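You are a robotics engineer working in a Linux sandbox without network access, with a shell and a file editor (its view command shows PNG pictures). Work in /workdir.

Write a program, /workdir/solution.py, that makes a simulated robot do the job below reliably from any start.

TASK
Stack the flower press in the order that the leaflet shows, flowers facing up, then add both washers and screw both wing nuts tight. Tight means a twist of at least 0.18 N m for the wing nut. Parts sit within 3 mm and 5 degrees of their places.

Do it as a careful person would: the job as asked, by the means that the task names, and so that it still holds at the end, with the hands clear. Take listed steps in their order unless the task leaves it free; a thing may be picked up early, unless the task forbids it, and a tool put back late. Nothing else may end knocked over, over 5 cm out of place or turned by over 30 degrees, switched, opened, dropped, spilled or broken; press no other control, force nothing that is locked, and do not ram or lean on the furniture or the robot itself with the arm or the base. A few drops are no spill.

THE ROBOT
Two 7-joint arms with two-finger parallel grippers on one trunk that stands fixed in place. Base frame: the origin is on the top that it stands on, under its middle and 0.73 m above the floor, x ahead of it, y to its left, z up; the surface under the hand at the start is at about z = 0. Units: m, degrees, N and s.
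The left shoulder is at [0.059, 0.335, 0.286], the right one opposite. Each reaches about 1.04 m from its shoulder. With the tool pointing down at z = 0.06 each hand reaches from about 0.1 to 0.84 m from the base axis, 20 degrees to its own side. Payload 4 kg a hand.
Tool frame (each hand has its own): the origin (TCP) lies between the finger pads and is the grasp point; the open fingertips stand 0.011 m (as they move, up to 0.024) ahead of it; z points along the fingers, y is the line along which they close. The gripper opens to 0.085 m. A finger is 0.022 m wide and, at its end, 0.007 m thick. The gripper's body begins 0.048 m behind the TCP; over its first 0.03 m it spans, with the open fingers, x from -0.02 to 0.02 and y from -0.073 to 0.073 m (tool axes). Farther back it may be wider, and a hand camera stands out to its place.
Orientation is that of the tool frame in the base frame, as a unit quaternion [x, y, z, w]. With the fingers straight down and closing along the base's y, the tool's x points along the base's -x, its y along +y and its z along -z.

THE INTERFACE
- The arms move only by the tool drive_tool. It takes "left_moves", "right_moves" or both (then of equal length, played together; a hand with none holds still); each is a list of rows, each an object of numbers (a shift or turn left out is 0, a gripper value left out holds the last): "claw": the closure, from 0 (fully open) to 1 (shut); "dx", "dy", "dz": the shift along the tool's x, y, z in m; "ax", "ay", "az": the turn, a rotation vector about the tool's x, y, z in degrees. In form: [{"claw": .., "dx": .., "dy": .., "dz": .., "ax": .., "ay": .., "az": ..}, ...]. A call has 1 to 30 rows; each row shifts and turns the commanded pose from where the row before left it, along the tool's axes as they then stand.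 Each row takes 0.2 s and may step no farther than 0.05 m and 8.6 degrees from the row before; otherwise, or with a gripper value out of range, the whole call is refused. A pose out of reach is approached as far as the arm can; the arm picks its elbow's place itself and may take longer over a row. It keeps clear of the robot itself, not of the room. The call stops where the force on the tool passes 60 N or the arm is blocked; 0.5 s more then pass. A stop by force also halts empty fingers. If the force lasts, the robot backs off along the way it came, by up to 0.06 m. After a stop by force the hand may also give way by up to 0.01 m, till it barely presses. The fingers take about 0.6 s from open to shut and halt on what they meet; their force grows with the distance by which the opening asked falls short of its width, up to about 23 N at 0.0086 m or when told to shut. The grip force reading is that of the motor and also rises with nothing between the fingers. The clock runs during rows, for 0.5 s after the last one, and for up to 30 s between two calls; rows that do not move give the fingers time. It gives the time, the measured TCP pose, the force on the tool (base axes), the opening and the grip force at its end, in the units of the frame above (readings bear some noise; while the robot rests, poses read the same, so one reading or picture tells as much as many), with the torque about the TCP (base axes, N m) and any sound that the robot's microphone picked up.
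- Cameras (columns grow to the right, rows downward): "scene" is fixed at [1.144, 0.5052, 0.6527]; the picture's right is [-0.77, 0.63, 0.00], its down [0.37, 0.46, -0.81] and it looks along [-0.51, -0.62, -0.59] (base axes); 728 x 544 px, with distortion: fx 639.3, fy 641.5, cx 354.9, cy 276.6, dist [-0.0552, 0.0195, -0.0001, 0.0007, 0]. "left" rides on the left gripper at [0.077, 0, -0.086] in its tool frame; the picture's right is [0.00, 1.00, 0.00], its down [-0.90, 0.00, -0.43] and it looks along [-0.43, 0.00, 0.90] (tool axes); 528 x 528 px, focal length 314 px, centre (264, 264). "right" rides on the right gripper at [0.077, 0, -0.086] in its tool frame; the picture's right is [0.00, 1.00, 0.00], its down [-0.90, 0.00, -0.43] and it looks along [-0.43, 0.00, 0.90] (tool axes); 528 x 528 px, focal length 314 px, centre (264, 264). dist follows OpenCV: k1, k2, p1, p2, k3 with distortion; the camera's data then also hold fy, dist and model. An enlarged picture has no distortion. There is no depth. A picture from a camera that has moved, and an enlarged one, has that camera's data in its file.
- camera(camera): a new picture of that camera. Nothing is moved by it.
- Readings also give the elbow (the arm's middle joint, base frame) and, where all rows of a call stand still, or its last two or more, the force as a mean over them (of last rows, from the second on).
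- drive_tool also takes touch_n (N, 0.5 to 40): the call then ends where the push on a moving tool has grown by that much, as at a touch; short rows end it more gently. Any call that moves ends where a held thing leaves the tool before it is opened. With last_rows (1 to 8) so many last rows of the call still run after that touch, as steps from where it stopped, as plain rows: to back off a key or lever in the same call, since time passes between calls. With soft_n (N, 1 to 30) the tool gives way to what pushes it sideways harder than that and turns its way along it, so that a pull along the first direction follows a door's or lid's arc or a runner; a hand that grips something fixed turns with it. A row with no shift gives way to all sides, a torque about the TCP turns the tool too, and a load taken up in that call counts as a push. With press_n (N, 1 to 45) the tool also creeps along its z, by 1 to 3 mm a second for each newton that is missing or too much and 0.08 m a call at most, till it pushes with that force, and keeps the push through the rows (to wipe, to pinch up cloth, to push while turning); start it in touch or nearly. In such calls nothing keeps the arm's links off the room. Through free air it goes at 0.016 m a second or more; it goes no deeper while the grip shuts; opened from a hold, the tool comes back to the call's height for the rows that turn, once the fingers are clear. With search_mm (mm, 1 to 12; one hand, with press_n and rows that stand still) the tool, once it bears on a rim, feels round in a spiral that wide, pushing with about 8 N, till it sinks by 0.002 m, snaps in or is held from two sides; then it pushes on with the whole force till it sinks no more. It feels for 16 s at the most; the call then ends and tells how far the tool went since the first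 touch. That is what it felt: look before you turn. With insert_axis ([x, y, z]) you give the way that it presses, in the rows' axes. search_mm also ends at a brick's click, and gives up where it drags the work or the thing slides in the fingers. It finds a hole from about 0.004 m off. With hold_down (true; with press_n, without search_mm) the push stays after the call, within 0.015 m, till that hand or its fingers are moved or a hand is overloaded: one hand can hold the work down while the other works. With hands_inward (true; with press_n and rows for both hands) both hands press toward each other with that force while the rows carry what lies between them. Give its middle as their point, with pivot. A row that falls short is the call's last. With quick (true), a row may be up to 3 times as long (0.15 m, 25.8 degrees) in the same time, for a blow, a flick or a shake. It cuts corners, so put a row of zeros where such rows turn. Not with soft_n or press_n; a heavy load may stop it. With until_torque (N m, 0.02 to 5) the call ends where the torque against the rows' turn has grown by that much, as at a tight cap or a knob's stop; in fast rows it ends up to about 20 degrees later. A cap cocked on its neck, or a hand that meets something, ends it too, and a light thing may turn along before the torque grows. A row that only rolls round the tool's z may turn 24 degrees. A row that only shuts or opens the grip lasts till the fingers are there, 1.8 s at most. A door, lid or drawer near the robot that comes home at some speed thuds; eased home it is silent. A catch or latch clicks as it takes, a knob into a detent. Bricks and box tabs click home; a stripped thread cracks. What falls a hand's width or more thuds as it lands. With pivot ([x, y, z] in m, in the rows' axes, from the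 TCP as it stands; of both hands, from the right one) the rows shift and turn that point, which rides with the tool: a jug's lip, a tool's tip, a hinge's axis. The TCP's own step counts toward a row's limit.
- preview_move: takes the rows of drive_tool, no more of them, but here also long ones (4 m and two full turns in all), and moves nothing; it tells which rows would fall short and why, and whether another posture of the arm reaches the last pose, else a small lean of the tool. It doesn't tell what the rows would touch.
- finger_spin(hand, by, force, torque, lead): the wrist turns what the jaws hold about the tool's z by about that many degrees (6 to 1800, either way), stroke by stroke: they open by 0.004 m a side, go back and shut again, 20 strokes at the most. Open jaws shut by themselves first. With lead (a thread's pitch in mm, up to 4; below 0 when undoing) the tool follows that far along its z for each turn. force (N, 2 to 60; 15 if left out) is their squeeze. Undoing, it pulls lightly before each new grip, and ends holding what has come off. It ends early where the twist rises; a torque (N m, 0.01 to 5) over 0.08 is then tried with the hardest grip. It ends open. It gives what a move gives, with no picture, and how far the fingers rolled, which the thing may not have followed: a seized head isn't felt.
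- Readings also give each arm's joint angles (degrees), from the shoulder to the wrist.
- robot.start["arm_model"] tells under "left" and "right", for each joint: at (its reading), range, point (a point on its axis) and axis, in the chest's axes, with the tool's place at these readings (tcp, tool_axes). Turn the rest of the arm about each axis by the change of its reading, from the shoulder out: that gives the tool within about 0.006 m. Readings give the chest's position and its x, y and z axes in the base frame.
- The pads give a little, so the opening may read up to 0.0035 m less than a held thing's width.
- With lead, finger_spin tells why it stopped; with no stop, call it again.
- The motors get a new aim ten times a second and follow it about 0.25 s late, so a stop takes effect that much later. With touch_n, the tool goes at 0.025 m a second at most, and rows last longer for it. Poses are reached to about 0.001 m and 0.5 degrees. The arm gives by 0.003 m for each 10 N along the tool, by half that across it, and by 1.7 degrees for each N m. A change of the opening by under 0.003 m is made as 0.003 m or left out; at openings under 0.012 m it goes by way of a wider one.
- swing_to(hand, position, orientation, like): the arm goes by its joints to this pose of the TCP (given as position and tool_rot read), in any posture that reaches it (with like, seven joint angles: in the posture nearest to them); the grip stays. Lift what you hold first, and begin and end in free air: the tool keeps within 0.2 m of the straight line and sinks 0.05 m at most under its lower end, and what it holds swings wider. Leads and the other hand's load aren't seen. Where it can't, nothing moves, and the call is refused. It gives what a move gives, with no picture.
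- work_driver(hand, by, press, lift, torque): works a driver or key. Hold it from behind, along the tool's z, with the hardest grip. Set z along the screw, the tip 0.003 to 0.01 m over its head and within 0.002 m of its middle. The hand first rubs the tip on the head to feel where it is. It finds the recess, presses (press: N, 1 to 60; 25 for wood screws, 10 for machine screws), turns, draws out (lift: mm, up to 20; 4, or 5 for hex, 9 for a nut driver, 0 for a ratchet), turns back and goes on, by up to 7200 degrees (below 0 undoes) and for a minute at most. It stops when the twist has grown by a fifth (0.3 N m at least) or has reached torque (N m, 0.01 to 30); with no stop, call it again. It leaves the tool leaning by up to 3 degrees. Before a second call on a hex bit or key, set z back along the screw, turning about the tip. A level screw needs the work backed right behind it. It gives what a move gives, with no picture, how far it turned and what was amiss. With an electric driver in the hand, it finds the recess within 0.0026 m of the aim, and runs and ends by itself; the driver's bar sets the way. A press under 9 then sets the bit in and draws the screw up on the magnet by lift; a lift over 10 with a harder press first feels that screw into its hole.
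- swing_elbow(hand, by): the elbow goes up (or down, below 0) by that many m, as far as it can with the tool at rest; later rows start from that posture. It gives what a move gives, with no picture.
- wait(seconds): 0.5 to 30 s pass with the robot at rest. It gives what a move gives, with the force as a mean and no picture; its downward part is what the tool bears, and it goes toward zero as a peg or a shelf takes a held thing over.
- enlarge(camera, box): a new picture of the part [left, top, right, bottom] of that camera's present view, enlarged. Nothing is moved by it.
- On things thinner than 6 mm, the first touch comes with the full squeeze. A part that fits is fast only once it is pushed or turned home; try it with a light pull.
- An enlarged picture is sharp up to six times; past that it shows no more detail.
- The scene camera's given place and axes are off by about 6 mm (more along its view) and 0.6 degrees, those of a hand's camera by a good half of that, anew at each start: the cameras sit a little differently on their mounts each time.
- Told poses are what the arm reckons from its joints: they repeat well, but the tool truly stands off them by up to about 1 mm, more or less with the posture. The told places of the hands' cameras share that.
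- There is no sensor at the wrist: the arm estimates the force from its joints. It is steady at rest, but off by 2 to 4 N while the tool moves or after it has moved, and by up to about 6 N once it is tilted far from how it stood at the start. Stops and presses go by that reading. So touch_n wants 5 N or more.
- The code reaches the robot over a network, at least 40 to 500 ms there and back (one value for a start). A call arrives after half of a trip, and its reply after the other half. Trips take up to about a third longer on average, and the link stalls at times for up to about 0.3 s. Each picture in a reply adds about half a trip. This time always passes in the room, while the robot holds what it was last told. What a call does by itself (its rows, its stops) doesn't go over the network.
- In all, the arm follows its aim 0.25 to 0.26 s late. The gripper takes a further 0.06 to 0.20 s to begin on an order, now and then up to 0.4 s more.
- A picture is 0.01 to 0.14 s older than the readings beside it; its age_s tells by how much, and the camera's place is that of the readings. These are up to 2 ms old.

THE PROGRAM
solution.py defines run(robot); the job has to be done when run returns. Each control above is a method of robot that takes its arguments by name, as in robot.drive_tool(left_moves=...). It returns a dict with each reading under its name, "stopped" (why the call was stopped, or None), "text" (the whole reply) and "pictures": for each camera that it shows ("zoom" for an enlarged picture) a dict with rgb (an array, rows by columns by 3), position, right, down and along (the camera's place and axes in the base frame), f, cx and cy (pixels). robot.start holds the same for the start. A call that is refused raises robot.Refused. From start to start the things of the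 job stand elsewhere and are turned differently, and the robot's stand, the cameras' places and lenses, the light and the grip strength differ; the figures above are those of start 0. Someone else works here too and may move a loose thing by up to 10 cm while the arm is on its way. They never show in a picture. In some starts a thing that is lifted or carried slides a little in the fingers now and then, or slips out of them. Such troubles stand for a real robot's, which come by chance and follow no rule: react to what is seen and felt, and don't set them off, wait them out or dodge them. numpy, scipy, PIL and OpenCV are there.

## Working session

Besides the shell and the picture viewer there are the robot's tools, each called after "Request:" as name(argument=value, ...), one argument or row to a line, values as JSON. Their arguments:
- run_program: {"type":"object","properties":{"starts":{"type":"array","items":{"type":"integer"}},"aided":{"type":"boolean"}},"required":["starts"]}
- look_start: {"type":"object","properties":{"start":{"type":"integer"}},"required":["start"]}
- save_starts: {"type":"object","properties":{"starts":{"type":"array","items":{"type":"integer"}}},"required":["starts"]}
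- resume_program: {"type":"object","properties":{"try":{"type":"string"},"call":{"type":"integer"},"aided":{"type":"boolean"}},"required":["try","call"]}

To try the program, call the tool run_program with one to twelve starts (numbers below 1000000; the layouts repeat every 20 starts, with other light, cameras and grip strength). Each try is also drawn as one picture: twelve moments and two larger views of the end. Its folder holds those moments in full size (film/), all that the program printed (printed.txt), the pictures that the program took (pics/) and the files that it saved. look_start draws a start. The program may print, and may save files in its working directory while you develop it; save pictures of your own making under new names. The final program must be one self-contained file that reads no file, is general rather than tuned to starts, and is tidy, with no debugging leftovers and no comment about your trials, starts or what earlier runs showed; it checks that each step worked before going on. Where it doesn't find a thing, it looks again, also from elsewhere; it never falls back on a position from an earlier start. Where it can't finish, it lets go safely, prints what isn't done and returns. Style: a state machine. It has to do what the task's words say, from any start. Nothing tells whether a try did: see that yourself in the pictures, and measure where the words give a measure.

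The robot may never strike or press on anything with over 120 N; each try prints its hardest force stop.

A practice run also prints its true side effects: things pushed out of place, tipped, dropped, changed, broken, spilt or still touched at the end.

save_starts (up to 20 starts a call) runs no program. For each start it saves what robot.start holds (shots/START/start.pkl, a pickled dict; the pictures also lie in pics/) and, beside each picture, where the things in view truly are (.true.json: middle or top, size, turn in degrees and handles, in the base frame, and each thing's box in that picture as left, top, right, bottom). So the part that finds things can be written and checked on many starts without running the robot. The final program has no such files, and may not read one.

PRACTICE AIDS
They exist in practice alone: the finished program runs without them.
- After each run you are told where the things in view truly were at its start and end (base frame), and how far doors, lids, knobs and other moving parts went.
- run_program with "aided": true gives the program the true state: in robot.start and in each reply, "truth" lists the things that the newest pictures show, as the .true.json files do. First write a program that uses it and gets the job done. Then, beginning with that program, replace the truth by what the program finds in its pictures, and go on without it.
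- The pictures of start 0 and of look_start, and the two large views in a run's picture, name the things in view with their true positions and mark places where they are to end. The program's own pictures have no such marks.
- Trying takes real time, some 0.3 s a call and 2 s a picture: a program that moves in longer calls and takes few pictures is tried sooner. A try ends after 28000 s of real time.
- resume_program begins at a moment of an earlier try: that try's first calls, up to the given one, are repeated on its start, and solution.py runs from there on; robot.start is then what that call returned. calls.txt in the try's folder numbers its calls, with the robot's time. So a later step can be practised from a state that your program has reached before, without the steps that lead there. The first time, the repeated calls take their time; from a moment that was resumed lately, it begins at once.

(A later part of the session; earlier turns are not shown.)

```bash
cd /workdir && sed -n 560,1120p solution.py
```

```text
    def centre(self):
        return nut_middle(self.frame) if self.kind == "nut" else self.frame[:3, 3]

    @property
    def yaw(self):
        return bearing(self.frame[:3, 0])

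    def corners(self, margin=0.0):
        """Points whose hull holds the part with a margin."""
        if self.kind == "nut":
            points = np.vstack(nut_bodies())
        elif self.kind == "washer":
            points = np.vstack([ring(WASHER_RADIUS, 16, z)[0] for z in (0.0, -WASHER_THICKNESS)])
        else:
            points = box_corners(*np.outer(PLATE_SIZE, (0.5, -0.5)), (0.0, -THICKNESS[self.kind]))
        return apply(self.frame, points + margin * np.sign(points - points.mean(0)))

    def overlap(self, other, margin=0.0):
        """What share of a plate's area two plates have in common as seen from above, and its middle."""
        x, y = np.add(PLATE_SIZE, margin) / 2
        corners = [apply(p.frame, [(x, y, 0), (-x, y, 0), (-x, -y, 0), (x, -y, 0)])[:, :2] for p in (self, other)]
        area, common = cv2.intersectConvexConvex(*[np.float32(c * 1000) for c in corners])
        if area <= 0:
            return 0.0, None
        return area / 1e6 / np.prod(PLATE_SIZE), at_height(common.reshape(-1, 2).mean(0) / 1000, self.centre[2])

    def is_same(self, other):
        """Whether two sightings of plates have too much in common to be of two plates."""
        return self.overlap(other)[0] > (0.45 if MATERIAL[self.kind] == MATERIAL[other.kind] else 0.8)


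def material_of(colours, board_colour):
    """The material that each colour stands for, whether in shade or with a sheen; "" for none."""
    red, green, blue = np.moveaxis(log_colour(colours) - log_colour(board_colour), -1, 0)
    tests = {"": (red - blue < 0.1) | (red < -0.4), "wood": red - green - 0.6 * (green - blue) > 0.165,
             "card": green - blue > 0.27, "paper": red > 0.1}
    return np.select(list(tests.values()), list(tests), "")


def name_plate(view, frame, board_colour):
    """Which part lies in a frame, by its colours (None if none), and by how much to turn the frame to its head.

    In glaring light, wood looks like card wherever its red is burnt out.
    """
    whole, middle = (Patch(view, frame, (length, 0.048), 0.001) for length in (0.152, 0.112))
    margin = whole.seen & ((np.abs(whole.y) > 0.019) | (np.abs(whole.x) > 0.056))
    if middle.seen.mean() < 0.7 or not margin.any():
        return None, 0.0
    ground = whole.colour(margin)
    material, materials = material_of(ground, board_colour), material_of(whole.rgb[margin], board_colour)
    if material in ("wood", "card") and ground[0] > GLARING_RED and (materials == "wood").mean() > 0.2:
        material, materials = "wood", np.where(materials == "card", "wood", materials)
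    if material == "" or (materials == material).mean() < 0.6:
        return None, 0.0
    if material == "paper":
        kind, printed = flower_in(middle, ground, 0.02)
    else:
        red = log_colour(middle.rgb)[..., 0]
        blank = np.minimum(red[3:7].mean(0), red[-7:-3].mean(0))
        printed = middle.seen & (np.abs(middle.y) < 0.016) & (red < blank - 0.17)
        kind = "lid" if printed.mean() > 0.08 else "spacer" if material == "card" else "base"
    if kind in (None, "spacer", "base"):
        return kind, 0.0
    along, aside = middle.x[printed], np.abs(middle.y[printed])
    lead = -np.cov(along, aside)[0, 1] if kind in ("fern", "lid") else np.median(along)
    return kind, 0.0 if lead > 0 else 180.0


def find_plates(view, frame, size, board_colour):
    """The plates that lie about in a frame's xy plane within a region of it, the clearest first."""
    patch, score, yaws = outline_scores(view, PLATE_EDGE, frame, size, 0.002, np.arange(0.0, 180.0, 2.0))
    plates = []
    for peak in best_peaks(score, 0.55, 0.02 / patch.pitch, 40):
        kind, turn = name_plate(view, level_frame(patch.points[peak], yaws[peak]), board_colour)
        if kind is None:
            continue
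        plate = Part(kind, level_frame(patch.points[peak], yaws[peak] + turn), float(score[peak]))
        if not any(plate.is_same(other) for other in plates):
            plates.append(plate)
    return plates


def fit_plate(view, frame, spread, close_ups=()):
    frame, _ = fit_outline([view], PLATE_EDGE, frame, spread, (0.007, 0.004, 0.002))
    return fit_outline([view, *close_ups], PLATE_EDGE_AND_HOLES, frame, spread, (0.002, 0.001))


def find_held_plate(view, frame, spread):
    """The frame of a plate that may have slid in the fingers."""
    slides = [(0, 0, 0), (0.01, 0, 0), (-0.01, 0, 0), (0, 0, -0.005), (0.02, 0, 0), (-0.02, 0, 0)]
    turns = [(0, 0.2, 0), (0, -0.2, 0), (-frame[2, 1], 0, 0)]
    guesses = [frame @ nudge([*slide, 0, 0, 0]) for slide in slides]
    guesses += [frame @ nudge([0, 0, 0, *turn]) for turn in turns]
    return max((fit_plate(view, guess, spread) for guess in guesses), key=lambda fit: fit[1])[0]


def measure_plates(view, spot, size, levels, board):
    """The plates that lie around a spot at about these heights, each in the place that its edges give."""
    board_colour, fits, plates = board_colour_in(view, board), [], []
    for z in levels:
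        for plate in find_plates(view, level_frame(at_height(spot, z), 0.0), (size, size), board_colour):
            frame, support = fit_plate(view, plate.frame, (0.01, 0.01, 0.015, 0.08, 0.1, 0.05))
            kind, turn = name_plate(view, frame, board_colour)
            if kind is not None and support > 0.62:
                fits.append(Part(kind, frame @ level_frame(0 * UP, turn), support + plate.score))
    for plate in sorted(fits, key=lambda fit: -fit.score):
        if not any(plate.is_same(other) for other in plates):
            plates.append(plate)
    for pair in itertools.combinations(plates, 2):
        common, middle = pair[0].overlap(pair[1], 0.002)
        if common > 0:
            there = material_of(Patch(view, level_frame(middle, 0.0), (0.012, 0.012), 0.001).colour(), board_colour)
            lower, upper = sorted(pair, key=lambda p: (common > 0.1 and MATERIAL[p.kind] == there, p.centre[2]))
            lower.under = upper.kind
    return plates


# ---------------------------------------------------------------- bolts and washers

def bolt_outline(toward_eye):
    """A bolt's flat top, the far side of its chamfer and the upper end of its shank."""
    level = unit(at_height(toward_eye, 0.0))
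    rim, outward = ring(BOLT_RADIUS, 90, -BOLT_CHAMFER)
    far = outward @ level < 0
    sideways = np.repeat([np.cross(UP, level), np.cross(level, UP)], 16, axis=0)
    flanks = BOLT_RADIUS * sideways - np.outer(BOLT_CHAMFER + np.tile(np.linspace(0, 0.005, 16), 2), UP)
    parts = [ring_outline(BOLT_FLAT_RADIUS), (rim[far], outward[far], np.cross(UP, outward[far])),
             (flanks, sideways, [UP] * len(flanks))]
    return tuple(np.vstack(part) for part in zip(*parts))


def find_bolt(view, guess, radius, scales=(1.0,)):
    """The middle of a bolt's top near a guess, or None. It may look larger or smaller by the scales."""
    guess = at_height(guess, BOLT_TOP_Z)
    points, *directions = bolt_outline(view.frame[:3, 3] - guess)
    place, score = max((seek(view, (scale * points, *directions), guess, radius, 0.00012) for scale in scales),
                       key=lambda found: found[1])
    return place if score > 0.48 else None


def bolt_top(press, end):
    return at_height(apply(press, (end * HOLE_X, 0, 0)), BOLT_TOP_Z)


def press_between(tops):
    """Frame of the press, on the board, from its two bolt tops."""
    return level_frame(at_height((tops[0] + tops[1]) / 2, BOARD_Z), bearing(tops[0] - tops[1]))


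def fit_mount(sightings, press):
    """Where a hand's camera really sits, from sightings (view, end, pixel) of the bolt tops.

    Gives the correction to its told place, the frame of the press and the worst miss left.
    """
    spread = np.array(3 * [0.0035] + 3 * [np.radians(0.35)])

    def press_at(numbers):
        return press @ level_frame((numbers[6] / 1000, numbers[7] / 1000, 0.0), numbers[8])

    def misses(numbers):
        errors = []
        for view, end, pixel in sightings:
            view.mount, top = nudge(numbers[:6] * spread), bolt_top(press_at(numbers), end)
            errors += list((view.project(top) - pixel) / view.pixels_per_metre(top))
        return np.array(errors)

    numbers = least_squares(lambda n: np.concatenate([misses(n) / 0.0003, n[:6]]), np.zeros(9)).x
    return nudge(numbers[:6] * spread), press_at(numbers), np.abs(misses(numbers)).max()


WASHER_OUTLINE = ring_outline(WASHER_RADIUS, WASHER_BORE)


def find_washers(view, frame, size):
    """What looks like a washer in a region of a frame's xy plane."""
    patch, score, _ = outline_scores(view, WASHER_OUTLINE, frame, size, 0.0007)
    return [Part("washer", level_frame(patch.points[peak], 0.0), float(score[peak]))
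            for peak in best_peaks(score, 0.5, 0.015 / patch.pitch, 4)]


def fit_washer(view, frame, spread):
    return fit_outline([view], WASHER_OUTLINE, frame, (*spread, 1e-4), (0.003, 0.0015, 0.0007))


def measure_washer(views, guess, floor):
    """The frame of the loose washer near a guess, and its support, from close pictures, the newest first.

    It lies flat on a rail or on the floor, or it leans; which way it leans takes two pictures to tell.
    """
    def rated(frame, support):
        supports = [support] + [fit_washer(older, frame, (0.002, 0.002, 0.002, 0.005, 0.005))[1] for older in views[1:]]
        return np.mean(supports) - min(tilt_of(frame) / 100, 0.04 + abs(tilt_of(frame) - 30) / 1000), frame, support

    view = views[0]
    middle, _ = seek(view, WASHER_OUTLINE, guess, 0.006, 0.00015)
    flat, support = fit_washer(view, level_frame(middle, 0.0), (0.004, 0.004, 0.008, 0.03, 0.03))
    for z in (RAIL_Z, floor):
        flat = view.settle(flat, z + WASHER_THICKNESS, 0.003)
    fits = [rated(flat, support)]
    for yaw in range(0, 360, 45) if fits[0][0] < 0.8 or tilt_of(flat) > 4 else ():
        leaning = level_frame(middle, yaw) @ nudge([0, 0, 0, 0, 0.5, 0])
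        fits.append(rated(*fit_washer(view, leaning, (0.004, 0.004, 0.004, 0.2, 0.15))))
    return max(fits, key=lambda fit: fit[0])[1:]


def find_held_washer(view, in_hand):
    """The frame of a washer that may have slid or tipped between the fingers, and its support."""
    known = view.tool @ in_hand
    place, _ = seek(view, WASHER_OUTLINE, known[:3, 3], 0.006, 0.00015)
    guesses = known, rigid(known[:3, :3], place)
    fits = [fit_washer(view, guess, (0.003, 0.001, 0.003, 0.05, 0.15)) for guess in guesses]
    return max(fits, key=lambda fit: fit[1])


# ---------------------------------------------------------------- wing nuts

def brassiness(rgb):
    red, green, blue = np.moveaxis(log_colour(rgb), -1, 0)
    return np.minimum(2 * green - red - blue, red - blue)


def gleam(rgb):
    """High on brass, also where it glares white."""
    return np.maximum(brassiness(rgb), (rgb[..., :2].min(-1) - 195) / 50)


def nut_bodies():
    """Corners of the hub and the two wings. The nut's z is its axis, from the hub's foot up; x runs along the wings."""
    hub = np.vstack([ring(HUB_RADIUS, 32, z)[0] for z in (0.0, HUB_HEIGHT)])
    wings = [np.array([(side * x, y, z) for x, z in WING_OUTLINE for y in (-0.0014, 0.0014)]) for side in (1, -1)]
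    return [hub, *wings]


def nut_outline(frame, eye):
    """A wing nut's silhouette in its own frame, as seen from the eye."""
    eye = apply(invert(frame), eye)
    across = np.linalg.svd(eye[None])[2][1:].T

    def flat(points):
        return ((points - eye) @ across / ((points - eye) @ -unit(eye))[..., None] * 1000).astype(np.float32)

    bodies = nut_bodies()
    hulls = [body[cv2.convexHull(flat(body), returnPoints=False)[:, 0]] for body in bodies]
    samples = []
    for hull in hulls:
        others = [flat(other) for other in hulls if other is not hull]
        for a, b in zip(hull, np.roll(hull, -1, axis=0)):
            normal = unit(np.cross(b - a, a - eye))
            normal *= np.sign(normal @ (a - hull.mean(0)))
            count = int(np.ceil(np.linalg.norm(np.cross(b - a, unit(eye))) / 0.0012))
            for point in a + np.outer((np.arange(count) + 0.5) / count, b - a):
                outside = flat(point + 0.0003 * normal).tolist()
                if all(cv2.pointPolygonTest(other, outside, False) < 0 for other in others):
                    samples.append((point, normal, unit(b - a)))
    return tuple(np.array(samples).transpose(1, 0, 2))


def fit_nut(view, frame, spread, feature=brassiness):
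    support = 0.0
    for reach in (0.003, 0.0015, 0.0008):
        frame, support = fit_outline([view], nut_outline(frame, view.frame[:3, 3]), frame, spread, [reach], feature)
    return frame, support


def nut_middle(nut):
    return apply(nut, HUB_HEIGHT * UP)


# A loose nut stands on its hub, lies on its side, or leans on its hub and wings.
NUT_STANDING = np.eye(4)
NUT_LYING = rigid([[0, 0, 1], [1, 0, 0], [0, 1, 0]], (-HUB_HEIGHT, 0, HUB_RADIUS))
NUT_ON_WINGS = translated(nudge([0, 0, 0, 0, np.radians(29), 0]) @ NUT_LYING, 0.0013 * UP)
NUT_RESTS = (NUT_STANDING, NUT_LYING, NUT_ON_WINGS)
# Brightly lit wood can pass for faint brass, but not for clear brass.
FAINT_BRASS, CLEAR_BRASS = 0.25, 0.41


def brass_in(patch, least=FAINT_BRASS):
    return (np.clip((brassiness(patch.rgb) - least) / 0.25, 0, 1) * patch.seen).astype(np.float32)


def match_nut(view, place, rest, pitch):
    """The best (overlap, frame) of a nut that rests in a given way near a place, by brass and its glare."""
    half = int(0.04 / pitch)
    patch = Patch(view, level_frame(place, 0.0), (0.12, 0.12), pitch)
    brass, eye, matches = brass_in(patch), view.frame[:3, 3] - place, []
    glare = np.float32((patch.rgb[..., :2].min(-1) > 225) | (patch.rgb.min(-1) > 195)) * patch.seen * (1 - brass)
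    for yaw in range(0, 180 if rest is NUT_STANDING else 360, 8):
        nut = level_frame(0 * UP, yaw) @ rest
        shape = np.zeros((2 * half + 1, 2 * half + 1), np.float32)
        for body in nut_bodies():
            corners = (cast_flat(apply(nut, body), eye) / pitch + half) * 16
            cv2.fillConvexPoly(shape, cv2.convexHull(corners.astype(np.int32)), 1.0, shift=4)
        around = cv2.dilate(shape, np.ones((17, 17)))
        common, covered = (cv2.filter2D(brass, -1, kernel) for kernel in (shape, around))
        shining = np.minimum(cv2.filter2D(glare, -1, shape), 3.5 * common)
        overlap = (common + shining) / (shape.sum() + covered - common) * (np.hypot(patch.x, patch.y) < 0.02)
        best = np.unravel_index(overlap.argmax(), overlap.shape)
        matches.append((float(overlap[best]), translated(nut, patch.points[best])))
    return max(matches, key=lambda match: match[0])


def find_nuts(view, frame, size, least_brass):
    """What looks like a wing nut on a region of a frame's xy plane; the rails run along its y."""
    pitch = 0.0008
    patch = Patch(view, frame, size, pitch)
    brass = brass_in(patch, least_brass)
    strip = np.ones((int(0.055 / pitch), 1))
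    rails = cv2.morphologyEx(cv2.dilate(brass_in(patch), np.ones((5, 5))), cv2.MORPH_OPEN, strip)
    blobs = best_peaks(cv2.GaussianBlur(np.maximum(brass - rails, 0), (0, 0), 0.008 / pitch), 0.018, 0.03 / pitch, 6)
    nuts = []
    for peak in blobs:
        matches = [match_nut(view, patch.points[peak], rest, pitch) for rest in NUT_RESTS]
        overlap, nut = max(matches, key=lambda match: match[0])
        if overlap > 0.3 and all(gap(nut_middle(nut), other.centre) > 0.012 for other in nuts):
            nuts.append(Part("nut", nut, overlap))
    return nuts


def measure_nut(view, place):
    """The frame of the loose nut that rests near a place, from a close picture, and its support."""
    fits = []
    for rest in NUT_RESTS:
        overlap, nut = match_nut(view, place, rest, 0.0006)
        if rest is NUT_STANDING:
            guesses, spread = [nut], (0.003, 0.003, 0.001, 0.02, 0.02, 0.15)
        else:
            guesses = [nut @ level_frame(0 * UP, roll) for roll in (0, 18, -18)]
            spread = (0.003, 0.001, 0.003, 0.05, 0.15, 0.1)
        for guess in guesses:
            frame, support = fit_nut(view, guess, spread, gleam)
            frame = view.settle(frame, nut[2, 3], 0.004 if rest is NUT_STANDING else 0.0)
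            fits.append((support + 0.5 * overlap - abs(tilt_of(frame) - tilt_of(rest)) / 100, frame, support))
    return max(fits, key=lambda fit: fit[0])[1:]


def find_held_nut(view, in_hand):
    """The frame of a nut that may have slid or tipped between the fingers, and its support.

    Its silhouette tells little of its tilt, so the rims of the hub's top face count as well.
    """
    middle, top_face = translated(np.eye(4), HUB_HEIGHT / 2 * UP), ring_outline(HUB_RADIUS, HUB_BORE)
    slides = [(0, 0, 0), (0.003, 0, 0), (-0.003, 0, 0), (0, 0, -0.003)]
    turns = [(0, 0.25, 0), (0, -0.25, 0), (0, 0, 0.15), (0, 0, -0.15)]
    guesses = [nudge([*slide, 0, 0, 0]) for slide in slides]
    guesses += [middle @ nudge([0, 0, 0, *turn]) @ invert(middle) for turn in turns]
    fits = [fit_nut(view, view.tool @ in_hand @ guess, (0.002, 0.001, 0.002, 0.02, 0.1, 0.1)) for guess in guesses]
    return max(fits, key=lambda fit: fit[1] + 0.5 * seek(view, top_face, nut_middle(fit[0]), 0.0001, 0.00015)[1])


def find_nut_on_bolt(view, top, seat):
    """The frame of the nut that sits on a bolt, or None. The bolt's top, seen in its bore, tells how high it sits."""
    fits = []
    for z in np.linspace(seat, BOLT_TOP_Z - 0.002, 3):
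        overlap, nut = match_nut(view, at_height(top, z), NUT_STANDING, 0.0006)
        for place in (nut[:3, 3], at_height(top, z)) if overlap > 0.3 else ():
            frame, support = fit_nut(view, rigid(nut[:3, :3], place), (0.0015, 0.0015, 0.003, 0.01, 0.01, 0.15))
            fits.append((support - 10 * gap(frame[:3, 3], top), frame))
    merit, frame = max(fits, key=lambda fit: fit[0], default=(0.0, None))
    if merit < 0.5 or frame[2, 3] < seat - 0.006:
        return None
    flat, score = seek(view, ring_outline(BOLT_FLAT_RADIUS), at_height(frame[:3, 3], BOLT_TOP_Z), 0.002, 0.0001)
    sight = nut_middle(frame) - view.frame[:3, 3]
    if score > 0.55 and gap(sight, 0 * UP) > 0.02:
        frame = translated(frame, sight * ((flat - nut_middle(frame))[:2] @ sight[:2]) / (sight[:2] @ sight[:2]))
    return frame


# ---------------------------------------------------------------- the arms
#
# A pose is (x, y, z, azimuth, lean). The fingers always close along a level line. The
# azimuth is the side on which the hand's camera stands; a positive lean tips the fingers
# toward that side, which brings the camera on top.

CARRY_Z = 0.116
HIGH_Z = 0.37
FULL_OPENING = 0.085
ROW_SHIFT, ROW_TURN, ROW_ROLL = 0.047, 8.3, 22.5
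ARM_REACH = 0.716
JOINT_MARGIN = np.array([10, 10, 10, 6, 10, 6, 14])
ELBOW_SWIVEL = np.radians(15.0)
LINK_RADIUS = 0.062
ARM_STIFFNESS = np.array([5000.0, 5000.0, 2200.0])


def hand_spheres(opening):
    """Spheres (x, y, z, radius) in the tool frame: two for the fingertips, then hand, camera and wrist."""
    pairs = [(0, opening / 2 + 0.003, 0.010, 0.012), (0, 0.012 + 0.39 * opening, -0.035, 0.020),
             (0, 0.041 + 0.13 * opening, -0.065, 0.022), (0.06, 0.028, -0.14, 0.030)]
    single = [(0, 0, -0.105, 0.043), (0, 0, -0.15, 0.045), (0, 0, -0.2, 0.045), (0, 0, -0.25, 0.046),
              (0, 0, -0.31, 0.052), (-0.035, 0, -0.092, 0.024), (0.08, 0, -0.095, 0.024)]
    return np.array([(x, side * y, z, r) for x, y, z, r in pairs for side in (1, -1)] + single)


def tool_axes(azimuth, lean):
    side, a = heading(np.asarray(azimuth, float)), np.radians(np.asarray(lean, float))[..., None]
    x, z = side * np.cos(a) + UP * np.sin(a), side * np.sin(a) - UP * np.cos(a)
    return np.stack([x, np.cross(z, x), z], axis=-1)


def tool_frame(pose):
    return rigid(tool_axes(pose[3], pose[4]), pose[:3])


def pose_of(frame):
    azimuth = bearing(np.cross(UP, frame[:3, 1]))
    return np.array([*frame[:3, 3], azimuth, np.degrees(np.arctan2(frame[:3, 2] @ heading(azimuth), -frame[2, 2]))])


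def pose_with(point_in_tool, place, azimuth, lean=0.0):
    """The pose that brings a point of the tool frame to a place."""
    return np.array([*(place - tool_axes(azimuth, lean) @ point_in_tool), azimuth, lean])


def moved(pose, shift):
    return pose + np.array([*shift, 0.0, 0.0])


def raised(pose, z):
    return moved(pose, UP * (z - pose[2]))


def between(waypoints, stride=ROW_SHIFT):
    """Poses at even steps along straight lines through the waypoints."""
    poses = [waypoints[0]]
    for a, b in zip(waypoints, waypoints[1:]):
        count = np.ceil(max(np.linalg.norm((b - a)[:3]) / stride, np.linalg.norm((b - a)[3:]) / ROW_TURN, 1))
        poses += list(np.linspace(a, b, int(count) + 1)[1:])
    return np.array(poses)


def elbow_room(bodies, other):
    """How well bodies of one arm stay off a body of the other, on the scale of Arm.ease."""
    distances = np.linalg.norm(bodies[0][:, :, None] - other[0][0], axis=-1) - bodies[1][:, None] - other[1]
    return (distances.min((1, 2)) - 0.012) / 0.03


@dataclass
class Load:
    """A part in a hand: the part as it lay, and its frame in the tool frame."""
    part: Part
    frame: np.ndarray


class Room:
    """What the arms have to keep clear of. The holder is the arm that holds the press down, if one does."""

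    def __init__(self):
        self.board = self.leaflet = self.press = self.holder = None
        self.stack_top = BOARD_Z + THICKNESS["base"]
        self.post_radius, self.post_top = BOLT_RADIUS, BOLT_TOP_Z

    def on_press(self, z, turn=0.0):
        """A level frame over the middle of the press."""
        return self.press @ level_frame(UP * (z - BOARD_Z), turn)

    def press_bodies(self):
        """Corners of the stack and of the two bolts with what sits on them."""
        stack = box_corners(*np.outer(PLATE_SIZE, (0.5, -0.5)), (BOARD_Z, self.stack_top))
        post = np.vstack([ring(self.post_radius, 12, z)[0] for z in (self.stack_top, self.post_top)])
        return [apply(self.on_press(0.0), body) for body in (stack, post + (HOLE_X, 0, 0), post - (HOLE_X, 0, 0))]

    def floor_under(self, point):
        """Height of the stack, the board or the table, whichever is next below a point."""
        if self.press is not None and point[2] > self.stack_top and self.to_press(at_height(point, BOARD_Z)) == 0:
            return self.stack_top
        return BOARD_Z if board_margin(self.board, point) > 0 else 0.001

    def to_press(self, points):
        x, y, z = np.moveaxis(np.abs(apply(invert(self.on_press(0.0)), points)), -1, 0)
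        stack = np.maximum([x - PLATE_SIZE[0] / 2, y - PLATE_SIZE[1] / 2, z - self.stack_top], 0.0)
        post = np.maximum([np.hypot(x - HOLE_X, y) - self.post_radius, z - self.post_top], 0.0)
        return np.minimum(np.linalg.norm(stack, axis=0), np.linalg.norm(post, axis=0))

    def to_leaflet(self, points):
        if self.leaflet is None:
            return np.ones(points.shape[:-1])
        x, y, z = np.moveaxis(apply(invert(self.leaflet), points), -1, 0)
        face, top = z * np.cos(LEAFLET_SLOPE) - y * np.sin(LEAFLET_SLOPE), LEAFLET_SIZE[1] * np.sin(LEAFLET_SLOPE)
        return np.max([face, z - top, np.abs(x) - LEAFLET_SIZE[0] / 2, y - 0.2], axis=0)

    def to_work(self, points):
        """Distance to the board with its parts, the press, and whatever lies beyond the board's ends."""
        floor = np.full(points.shape[:-1], RAIL_Z + 0.004)
        if self.board is not None:
            along = np.abs(apply(invert(self.board), points)[..., 0])
            floor += np.clip(2 * (along - BOARD_SIZE[0] / 2), 0.0, 0.1)
        above = points[..., 2] - floor
        return above if self.press is None else np.minimum(above, self.to_press(points))


class Arm:
    """One arm with its gripper and camera."""

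    def __init__(self, robot, side, room):
        self.robot, self.side, self.room = robot, side, room
        self.reading = robot.start
        self.outward = 1.0 if side == "left" else -1.0
        model, chest = robot.start["arm_model"][side], np.array(robot.start["chest position"])
        self.shoulder, elbow, wrist = np.array(model["point"])[[1, 3, 5]] + chest
        tcp, axes = model["tcp"] + chest, np.array(model["tool_axes"]).T
        self.lengths = np.linalg.norm([elbow - self.shoulder, wrist - elbow, tcp - wrist], axis=1)
        self.limits = np.array(model["range"], float)
        self.aim = self.frame
        self.lens = View(robot.start["pictures"][side])
        self.camera_in_tool = invert(rigid(axes, self.frame[:3, 3])) @ self.lens.told
        self.mount = self.load = None
        self.gains = 1.0
        self.parked = False

    # -- readings

    def read(self, name):
        return self.reading[f"{self.side}_{name}"]

    @property
    def frame(self):
        return rigid(Rotation.from_quat(self.read("tool_rot")).as_matrix(), self.read("position"))

    @property
    def pose(self):
        return pose_of(self.frame)

    @property
    def opening(self):
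        return self.read("gripper_width")

    @property
    def opening_to_let_go(self):
        return min(self.opening + 0.014, FULL_OPENING)

    # -- reach

    def _joint_angles(self, elbow, wrist, axes):
        """The turn about each joint's axis, from the axis before it to the one after it."""
        upper, fore, hand = unit(elbow - self.shoulder), unit(wrist - elbow), axes[..., 2]
        up = np.broadcast_to(UP, upper.shape)
        chain = np.stack([np.broadcast_to(heading(0.0), upper.shape), up, unit(np.cross(up, upper)), upper,
                          unit(np.cross(upper, fore)), fore, unit(np.cross(fore, hand)), hand, axes[..., 0]], axis=-2)
        before, axis, after = chain[..., :-2, :], chain[..., 1:-1, :], chain[..., 2:, :]
        turns = np.degrees(np.arctan2((np.cross(before, after) * axis).sum(-1), (before * after).sum(-1)))
        out = self.outward
        return wrap(turns * [-out, 1, out, 1, out, 1, out] + [90 * out, 0, 0, 0, 0, 0, -90 * out])

    def posture(self, poses):
        """Joint angles, elbow and wrist for poses, with the elbow up and swung a little outward."""
        axes = tool_axes(poses[..., 3], poses[..., 4])
        wrist = poses[..., :3] - self.lengths[2] * axes[..., 2]
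        span = np.linalg.norm(wrist - self.shoulder, axis=-1, keepdims=True)
        line = (wrist - self.shoulder) / span
        ahead = (self.lengths[0] ** 2 - self.lengths[1] ** 2 + span ** 2) / (2 * span)
        top = unit(UP - line[..., 2:] * line)
        sideways = top * np.cos(ELBOW_SWIVEL) + self.outward * np.cross(top, line) * np.sin(ELBOW_SWIVEL)
        elbow = self.shoulder + ahead * line + np.sqrt(np.maximum(self.lengths[0] ** 2 - ahead ** 2, 1e-6)) * sideways
        return self._joint_angles(elbow, wrist, axes), elbow, wrist

    def body(self, poses, opening, elbow=None):
        """Spheres around the hand and the links for each pose: their centres and their radii."""
        _, planned_elbow, wrist = self.posture(poses)
        elbow = planned_elbow if elbow is None else np.broadcast_to(elbow, wrist.shape)
        spheres = hand_spheres(opening)
```

```bash
cd /workdir && sed -n 1120,1600p solution.py
```

```text
        spheres = hand_spheres(opening)
        hand = poses[:, None, :3] + np.einsum("nij,kj->nki", tool_axes(poses[:, 3], poses[:, 4]), spheres[:, :3])
        links = np.stack([a + t * (b - a) for a, b in ((self.shoulder, elbow), (elbow, wrist))
                          for t in np.linspace(0.25, 1, 6)], axis=1)
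        radii = np.concatenate([spheres[:, 3], np.full(links.shape[1], LINK_RADIUS)])
        return np.concatenate([hand, links], axis=1), radii

    def ease(self, poses, opening=FULL_OPENING):
        """How comfortably the arm takes each pose: below 0 it cannot, from 1 on it has room to spare."""
        poses = np.atleast_2d(poses)
        joints, elbow, wrist = self.posture(poses)
        forward = (unit(elbow - self.shoulder) * unit((wrist - self.shoulder) * (1, 1, 0))).sum(-1)
        slack = np.minimum(joints - self.limits[:, 0], self.limits[:, 1] - joints) - JOINT_MARGIN
        centres, radii = self.body(poses, opening)
        margins = [slack.min(-1) / 20, (np.abs(joints[:, 5]) - 18) / 20, (forward - 0.05) / 0.2,
                   (ARM_REACH - np.linalg.norm(wrist - self.shoulder, axis=-1)) / 0.03,
                   ((self.room.to_work(centres) - radii)[:, 2:].min(-1) - 0.002) / 0.012,
                   ((self.room.to_leaflet(centres) - radii).min(-1) - 0.004) / 0.025]
        holder = self.room.holder
        if holder not in (None, self):
            margins.append(elbow_room((centres, radii), holder.body(holder.pose[None], 0.0, holder.read("elbow"))))
        return np.min(margins, axis=0)

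    def is_twisted(self):
        """Whether the arm has drifted far from the posture that the plans assume."""
        joints = self.read("joint angles")
        elbow = self.posture(self.pose)[1]
        return joints[1] < 0 or np.abs(joints[:5]).max() > 150 or np.linalg.norm(elbow - self.read("elbow")) > 0.2

    def _ways(self, start, end):
        """Lists of waypoints worth trying between two poses; they keep a comfortable distance from the shoulder."""
        def via(z, share_of_way, share_of_turn):
            outward = at_height(start + share_of_way * (end - start), 0.0) - at_height(self.shoulder, 0.0)
            place = self.shoulder + unit(outward) * np.clip(np.linalg.norm(outward), 0.42, 0.66 if z < HIGH_Z else 0.57)
            return np.array([*place[:2], z, start[3] + share_of_turn * (end - start)[3], 0.0])

        yield []
        for z in (0.2, HIGH_Z):
            above_start, above_end = ([raised(pose, max(z, pose[2]))] for pose in (start, end))
            vias = [[via(z, *shares)] for shares in itertools.product((0.5, 0.2, 0.8, 0, 1), (0.5, 0, 1))]
            arcs = [[via(z, share, np.clip(share + lead, 0, 1)) for share in (0.0, 0.35, 0.65, 1.0)]
                    for lead in (0, 0.5, -0.5)]
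            for way in vias + arcs + [arc[1:3] for arc in arcs]:
                yield from (way, way + above_end, above_start + way)

    def route(self, start, goal):
        """Waypoints from one raised pose to another that keep within the joints' ranges and well clear of things."""
        least = min(0.0, *self.ease([start, goal])) - 0.15
        turn = wrap(goal[3] - start[3])
        best, best_cost = None, np.inf
        for azimuth in start[3] + np.array([turn, turn - np.copysign(360, turn)]):
            end = np.array([*goal[:3], azimuth, goal[4]])
            for way in self._ways(start, end):
                poses = between([start, *way, end])
                if len(poses) >= best_cost:
                    continue
                ease = self.ease(poses)
                sweep = (self.room.to_leaflet(poses[:, :3]) - 0.075) / 0.04
                from_ends = np.minimum(np.arange(len(poses)), np.arange(len(poses))[::-1])
                comfort = np.minimum(ease + 0.15 * from_ends * (from_ends < 4), 1.0)
                cost = len(poses) + 10 * (1 - comfort.min()) + 40 * np.maximum(1 - sweep, 0).max()
                if ease.min() >= least and sweep.min() >= min(0.0, sweep[0], sweep[-1]) - 0.1 and cost < best_cost:
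                    best, best_cost = [*way, end], cost
        if best is None:
            raise Setback(f"no clear way for the {self.side} arm")
        return best

    # -- motion: rows_* give rows and carry the aim along, play runs them

    def rows_to(self, *waypoints, stride=ROW_SHIFT):
        start = pose_of(self.aim)
        start[3] = waypoints[0][3] + wrap(start[3] - waypoints[0][3])
        rows = []
        for pose in between([start, *waypoints], stride)[1:]:
            step = invert(self.aim) @ tool_frame(pose)
            shift, turn = step[:3, 3].round(4), Rotation.from_matrix(step[:3, :3]).as_rotvec(degrees=True).round(1)
            rows.append(dict(zip(("dx", "dy", "dz", "ax", "ay", "az"), [*shift.tolist(), *turn.tolist()])))
            self.aim = self.aim @ nudge([*shift, *np.radians(turn)])
        return rows

    def rows_roll(self, angle):
        """A turn about the tool's own axis, clockwise as seen from the wrist."""
        count = max(int(np.ceil(abs(angle) / ROW_ROLL - 1e-6)), 1)
        self.aim = self.aim @ level_frame(0 * UP, angle)
        return count * [{"az": float(angle / count)}]

    def rows_advance(self, distance):
        self.aim = self.aim @ level_frame(distance * UP, 0.0)
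        return [{"dz": float(distance)}]

    def rows_relax(self):
        """Take any push off the tool."""
        return self.rows_to(np.array([*self.pose[:3], *pose_of(self.aim)[3:]]))

    @staticmethod
    def rows_open(*openings):
        return [{"claw": float(np.clip(1 - opening / FULL_OPENING, 0, 1))} for opening in openings]

    def play(self, rows, **options):
        """Run rows; True if they all ran."""
        for first in range(0, len(rows), 30):
            try:
                self.reading = self.robot.drive_tool(**{f"{self.side}_moves": rows[first:first + 30]}, **options)
            except self.robot.Refused as refusal:
                self.aim = self.frame
                raise Setback(f"a move was refused: {refusal}") from refusal
            stop = self.reading["stopped"] or ""
            if stop:
                self.aim = self.frame
            if self.load and (self.opening < 0.0015 or "left the tool" in stop):
                kind, self.load = self.load.part.kind, None
                raise Setback(f"the {kind} slipped out of the fingers")
            if stop:
                return False
        return True

    def move(self, pose, stride=0.04, **options):
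        """Go straight to a pose nearby; True unless a touch ended the move."""
        self.parked = False
        done = self.play(self.rows_to(pose, stride=stride), **options)
        if np.linalg.norm(self.frame[:3, 3] - self.aim[:3, 3]) > 0.012:
            self.aim = self.frame
            raise Setback(f"the {self.side} arm fell short")
        return done

    def rise(self, z=CARRY_Z):
        pose = pose_of(self.aim)
        if pose[2] < z - 0.004:
            self.move(raised(pose, z))

    def close_in(self, pose, heights=(0.010, 0.004, 0.0)):
        """Come down to a pose in steps, taking out what the joints' friction leaves over; gives the pose aimed at."""
        trim = np.zeros(5)
        for height in (*heights, 0.0, 0.0):
            goal = moved(pose, height * UP)
            self.move(goal + trim)
            miss = goal - self.pose
            miss[3] = wrap(miss[3])
            if height == 0 and np.linalg.norm(miss[:2]) < 0.00045:
                break
            trim += 0.8 * miss
        return pose_of(self.aim)

    def travel(self, goal, opening=None):
        """Go to a raised pose by a clear way; the fingers may be set to an opening meanwhile."""
        self.rise()
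        self.parked = False
        start = pose_of(self.aim)
        rows = self.rows_to(start, *self.route(start, goal))[1:]
        if opening is not None:
            rows = [{**rows[0], **self.rows_open(opening)[0]}, *rows[1:], *(3 - len(rows)) * [{}]]
        self.play(rows)
        miss = invert(tool_frame(goal)) @ self.frame
        if np.linalg.norm(miss[:3, 3]) > 0.006 or Rotation.from_matrix(miss[:3, :3]).magnitude() > 0.04:
            self.aim = self.frame
            raise Setback(f"the {self.side} arm fell short")
        self._take_out_drift()

    def _take_out_drift(self):
        """Rows are relative, so over a long way the aim drifts from the robot's: by what exceeds the joints' slack."""
        miss = invert(self.aim) @ self.frame
        parts = (miss[:3, 3], 0.0008), (Rotation.from_matrix(miss[:3, :3]).as_rotvec(), np.radians(0.35))
        drift = [unit(part) * max(np.linalg.norm(part) - slack, 0.0) for part, slack in parts]
        self.aim = self.aim @ nudge(np.concatenate(drift))

    def park(self, swing=False):
        """Wait high up at the robot's side, in the posture that the plans assume."""
        if self.parked:
            return
        spot = at_height(self.shoulder + 0.43 * heading(42 * self.outward), HIGH_Z)
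        poses = np.array([(*spot, azimuth, 0.0) for azimuth in range(0, 360, 10)])
        pose = poses[np.abs(self.posture(poses)[0][:, 6] - np.clip(self.read("joint angles")[6], -80, 80)).argmin()]
        joints = self.posture(pose)[0]
        try:
            if swing:
                self.move(raised(self.pose, HIGH_Z))
            else:
                self.travel(pose)
        except Setback:
            if self.pose[2] < HIGH_Z - 0.04:
                raise
        if np.abs(joints - self.read("joint angles")).max() > 45 or gap(self.pose, spot) > 0.02:
            quaternion = Rotation.from_matrix(tool_axes(*pose[3:])).as_quat()
            self.reading = self.robot.swing_to(hand=self.side, position=spot.tolist(), orientation=quaternion.tolist(),
                                               like=joints.tolist())
            self.aim = tool_frame(pose)
        self.parked = True

    def bear_down(self, force, tare):
        """Press straight down with about this force and give way sideways, until rows_relax ends it."""
        for _ in range(8):
            excess = self.read("ft_force") - tare - force * UP
            if np.abs(excess).max() < 3.5:
                break
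            self.play(self.rows_to(moved(pose_of(self.aim), np.clip(excess / ARM_STIFFNESS, -0.008, 0.008))))

    def wriggle(self, radius=0.0018, push=0.002):
        """Push the load lightly down and take it once round a small circle, so that it slips off an edge."""
        middle = moved(pose_of(self.aim), -push * UP)
        self.play(self.rows_to(*[moved(middle, radius * heading(angle)) for angle in range(0, 361, 45)], middle))

    # -- the fingers

    def grasp(self, part, least, most):
        """Shut the fingers on a part and check its width."""
        self.play(self.rows_open(0.0))
        if not least < self.opening < most:
            raise Setback(f"the fingers missed the {part.kind}")
        self.load = Load(part, invert(self.frame) @ part.frame)

    def lift(self):
        """Raise the load gently and straight up, higher if it hangs aslant."""
        pose, part = pose_of(self.aim), self.load.part
        dip = max(part.centre[2] - part.corners()[:, 2].min() - 0.015, 0.0)
        self.play(self.rows_to(moved(pose, 0.01 * UP), stride=0.005)
                  + self.rows_to(raised(pose, max(pose[2] + 0.03, CARRY_Z + dip)), stride=0.04))

    def release(self, opening, z):
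        """Take any push off, open the fingers and draw back up to a height."""
        self.load = None
        rows = self.rows_relax() if self.pose[2] > self.aim[2, 3] + 0.002 else []
        self.play(rows + self.rows_open(opening))
        self.rise(z)

    # -- the camera

    def _view(self, picture):
        """The view that a picture gives past the gripper."""
        view = View(picture, self.mount, self.gains)
        view.tool = view.told @ invert(self.camera_in_tool)
        inner, tip = self.opening / 2, fingertip_reach(self.opening)
        bodies = [box_corners((-0.022, 0.022), (-0.05, 0.05), (-0.07, -0.046))]
        finger = box_corners((-0.013, 0.013), (inner - 0.0015, inner + 0.012), (-0.02, tip + 0.002))
        linkage = np.vstack([box_corners((-0.02, 0.02), (inner - 0.002, inner + 0.028), [tip - 0.03]),
                             box_corners((-0.02, 0.02), (min(inner, 0.015), 0.08), [-0.06])])
        bodies += [body * (1, side, 1) for side in (1, -1) for body in (finger, linkage)]
        return view.without(*[apply(view.tool, corners) for corners in bodies])

    def look(self):
        """A new picture. Until the camera is calibrated, the board in each one tells its colour cast."""
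        picture = self.robot.camera(camera=self.side)["pictures"][self.side]
        if self.mount is None and self.room.board is not None:
            self.gains = self.gains * colour_gains(self._view(picture), self.room.board)
        return self._view(picture)

    def look_closely(self, points, margin):
        """An enlarged picture of the part of the view around these points."""
        self.lens.told = self.frame @ self.camera_in_tool
        box = box_around(self.lens, points, margin)
        return self._view(self.robot.enlarge(camera=self.side, box=box)["pictures"]["zoom"])


def box_around(view, points, margin):
    points = np.atleast_2d(points)
    pixels = view.project(points)
    low, high = pixels.min(0), pixels.max(0)
    half = (high - low) / 2 + margin * view.pixels_per_metre(points.mean(0))
    half = np.clip((half / view.size).max(), 1 / 12, 0.5) * view.size
    centre = np.clip((low + high) / 2, half, view.size - half)
    return [int(round(n)) for n in (*(centre - half), *(centre + half))]


# ---------------------------------------------------------------- grips

FINGER_WIDTH = 0.022
LEANS = (0, 10, -10, 20, -18, 28, 36, 44)
PLATE_OPENING = 0.070
WASHER_OPENING = 0.026
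CORNER_LEANS = (46, 37)
DRAG_LENGTH = 0.024
NUT_OPENING = 0.042
HUB_OPENING = 0.028
HUB_WIDTHS = (0.011, 0.0148)
WEDGE_SKEW = 13.0
NUT_VIEW_Z = CARRY_Z + 0.006


@dataclass
class Plan:
    """One way for an arm to do a step: the poses that it has to take, and what comes after it."""
    arm: Arm
    poses: list
    opening: float
    cost: float = 0.0
    part: Part = None
    then: object = None


def pose_for(in_hand, goal):
    """The pose that brings a frame which rides with the tool as near as can be to a goal frame."""
    azimuth, lean = pose_of(goal @ invert(in_hand))[3:]
    return pose_with(in_hand[:3, 3], goal[:3, 3], azimuth, lean)


def lean_to_level(in_hand):
    """The lean at which the z axis of a frame that rides with the tool points up."""
    return float(np.degrees(np.arctan2(in_hand[0, 2], -in_hand[2, 2])))


def over(pose):
    return raised(pose, max(CARRY_Z, pose[2] + 0.06))


def pinch(place, lowest, width, azimuth, lean=0.0):
    """The pose that brings the fingertips, closed to a width, to a place but no lower than a height."""
    z = max(place[2], lowest + 0.009 * abs(np.sin(np.radians(lean))))
    return pose_with((0, 0, fingertip_reach(width)), at_height(place, z), azimuth, lean)


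def lowest_fingertip(pose, width):
    return apply(tool_frame(pose), box_corners((-0.009, 0.009), [0], [fingertip_reach(width)]))[:, 2].min()


def finger_prints(pose, opening, width):
    """Points that the fingertips sweep as they close from an opening to a width."""
    xs, ys = FINGER_WIDTH * np.linspace(-0.5, 0.5, 5), np.linspace(width / 2 + 0.003, opening / 2 + 0.007, 4)
    return apply(tool_frame(pose), box_corners(xs, [*ys, *-ys], [fingertip_reach(width)]))


def plate_grip(plate, floor, azimuth, lean, offset=0.0, overhang=0.0045):
    """The pose in which the fingertips take a plate by its long edges and reach a little below it."""
    thickness, sag = THICKNESS[plate.kind], max(abs(plate.frame[2, 1]) * PLATE_SIZE[1] / 2 - 0.001, 0.0)
    spare = np.clip(plate.centre[2] - sag - thickness - floor - 0.0045, -0.0005, 0.0025)
    place = apply(plate.frame, (offset, 0, -min(thickness + overhang, 0.0095))) - sag * UP
    return pinch(place, floor + spare, PLATE_SIZE[1], azimuth, lean)


def lies_bare(washer, floor):
    return tilt_of(washer.frame) < 12 and washer.centre[2] < floor + WASHER_THICKNESS + 0.002


def washer_grips(washer, floor):
    """Poses in which the fingers take a washer by its rim, each with the lean that then holds it level.

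    On a rail the fingertips reach down past it. If it leans they stand beside what it leans on.
    Where they cannot reach past it only their sharp corners get a hold on it.
    """
    width, tilt, bare = 2 * WASHER_RADIUS, tilt_of(washer.frame), lies_bare(washer, floor)
    if tilt >= 12:
        downhill = bearing(washer.frame[:3, 2])
        place = at_height(washer.centre + 0.008 * heading(downhill), floor + 0.001)
        return [(pinch(place, 0.0, width, downhill + turn), lean) for turn, lean in ((0, tilt), (180, -tilt))]
    corner = np.array([-FINGER_WIDTH / 2, 0.0, fingertip_reach(width)])
    underside = at_height(washer.centre, floor) if bare else washer.centre - WASHER_THICKNESS * UP
    by_corners = [(pose_with(corner, underside + 0.0005 * heading(azimuth), azimuth, lean), lean)
                  for azimuth in range(0, 360, 10) for lean in CORNER_LEANS]
    by_pads = [(pinch(washer.centre - 0.005 * UP, floor - 0.0005, width, azimuth, lean), lean)
               for azimuth in range(0, 360, 10) for lean in (0, 10, -10, 20, 30)]
    return by_corners if bare else by_corners + by_pads


def press_viewpoints(centre, azimuth, lean, asides=(0.07, -0.07), depths=(0.10, 0.085)):
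    """Poses from which the camera sees both bolts past the fingers and what they hold."""
    x, middle = 0.045 + 0.0005 * min(lean, 0), at_height(centre, BOLT_TOP_Z)
    poses = np.array([pose_with((x, aside, depth), middle, azimuth, lean) for aside in asides for depth in depths])
    poses[:, 2] = np.maximum(poses[:, 2], CARRY_Z)
    return poses


def bolt_poses(top, point_in_tool, azimuth, lean):
    """The pose from which a held point and a bolt's top are both seen, and the one that joins them."""
    viewpoint = pose_with(point_in_tool, top + 0.02 * UP - 0.028 * heading(azimuth), azimuth, lean)
    return [raised(viewpoint, max(viewpoint[2], CARRY_Z)), pose_with(point_in_tool, top, azimuth, lean)]


# ---------------------------------------------------------------- the job

STROKE_STEP = 22.5
FREE_TURN = 2000.0
CAUGHT_HEIGHT = 0.0038
LOW_HEIGHT = -0.0012
TIGHTENING_STEPS = (30.0, 6.0)
HOLDING_SPOTS = np.array([(-0.028, 0.0, 0.0), (-0.034, 0.014, 0.0), (-0.034, -0.014, 0.0)])
HOLDING_LEANS = (-60, -55, -50, -45, -40, -30, 40, 50, 60, 70)
HOLDING_FORCE = 25.0
TIGHT_OPENING = 0.0146
TIGHT_TWIST = 0.85
EASED_BY = 2.5
WORKING_DRIFT = (0.02, 12.0)
FINAL_DRIFT = (0.003, 2.0)
MOST_STEPS = 18
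MOST_STRAIGHTENINGS = 3
MOST_SETBACKS = 14
MOST_STATES = 120


class Job:
    """The state machine. Each state is a method that does one thing, checks it, and gives the next state.

    next_step starts one of these chains, each of which leads back to it:
        getting ready   find_workplace > read_leaflet, locate_press > calibrate, search
        a plate         take_plate > thread_plate > check_stack
        a washer        take_washer (> drag_washer) > lift_washer > thread_washer > check_washer
        a nut           take_nut (> stand_nut or shift_nut) > lift_nut > start_nut > screw_nut
                        > check_press > hold_press > tighten_nut > check_nut
        tidying         put_down, straighten_press
    A setback leads to recover and revisit_press. The last state is finish.
    """

    def __init__(self, robot):
        self.robot, self.room = robot, Room()
        self.arms = [Arm(robot, side, self.room) for side in ("left", "right")]
        self.arm, self.to_calibrate = self.arms[1], list(self.arms)
        self.overview = None
        self.steps, self.done = [], 0
        self.loose, self.vacated, self.misses, self.false_leads, self.holds_tried = [], [], [], [], []
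        self.nut_heights, self.tight_at, self.turned = {}, {}, 0.0
        self.search_places = [0.0, 0.22, -0.22]
        self.mishap, self.press_home, self.press_in_doubt = None, None, False
        self.setbacks = self.vain_searches = self.straightenings = self.states_run = 0
        self.random, self.whim = np.random.default_rng(0), np.zeros(4)

    def run(self):
        state = self.next_step
        while state is not None:
            try:
                state = state()
            except (Setback, self.robot.Refused) as setback:
                print(f"Setback: {setback}.")
                self.setbacks += 1
                self.whim = self.random.normal(0.0, 0.1 * min(self.setbacks, 3), 4)
                state = self.recover
            self.states_run += 1
            if state is not None and (self.setbacks > MOST_SETBACKS or self.states_run > MOST_STATES):
                state = self.finish

    # -- progress: a step is a kind of part and, for washers and nuts, the bolt (1 or -1) that it goes on

    @property
    def wanted(self):
        return self.steps[self.done][0]

    @property
    def end(self):
        return self.steps[self.done][1]

    @property
    def stacked(self):
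        return ["base"] + [kind for kind, _ in self.steps[:self.done] if kind in KIT]

    @property
    def bolt(self):
        return bolt_top(self.room.press, self.end)

    @property
    def seat(self):
        """Height of a washer's top on the lid, where a nut comes to rest."""
        return self.room.stack_top + WASHER_THICKNESS

    def step_done(self):
        self.room.stack_top += THICKNESS.get(self.wanted, 0.0)
        self.done += 1
        self.setbacks = self.vain_searches = self.straightenings = self.states_run = 0
        self.mishap, self.misses, self.false_leads, self.holds_tried, self.whim = None, [], [], [], np.zeros(4)
        return self.next_step

    # -- choosing and moving

    def best(self, plans, least_ease=-0.3):
        """The plan that an arm takes best, and its merit. After a setback a whim favours other ways than before."""
        best, best_merit = None, -np.inf
        for plan in sorted(plans, key=lambda plan: plan.cost):
            azimuth, lean = plan.poses[0][3:]
            cost = plan.cost + self.whim @ (plan.arm.outward, *heading(azimuth)[:2], lean / 30)
            cost += 0.06 * (plan.arm is not self.arm) + abs(wrap(azimuth - plan.arm.pose[3])) / 4000
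            if 0.7 - cost > best_merit:
                ease = plan.arm.ease(plan.poses, plan.opening).min()
                merit = min(ease, 0.7) - cost - 3.0 * (ease < 0)
                if ease > least_ease and merit > best_merit:
                    best, best_merit = plan, merit
        return best, best_merit

    def choose(self, plans):
        plan, _ = self.best(plans)
        if plan is None:
            raise Setback("no arm can get there")
        return plan

    def go(self, plan):
        """Take a plan's first pose, with the other arm out of the way unless it holds the press."""
        self.arm = plan.arm
```

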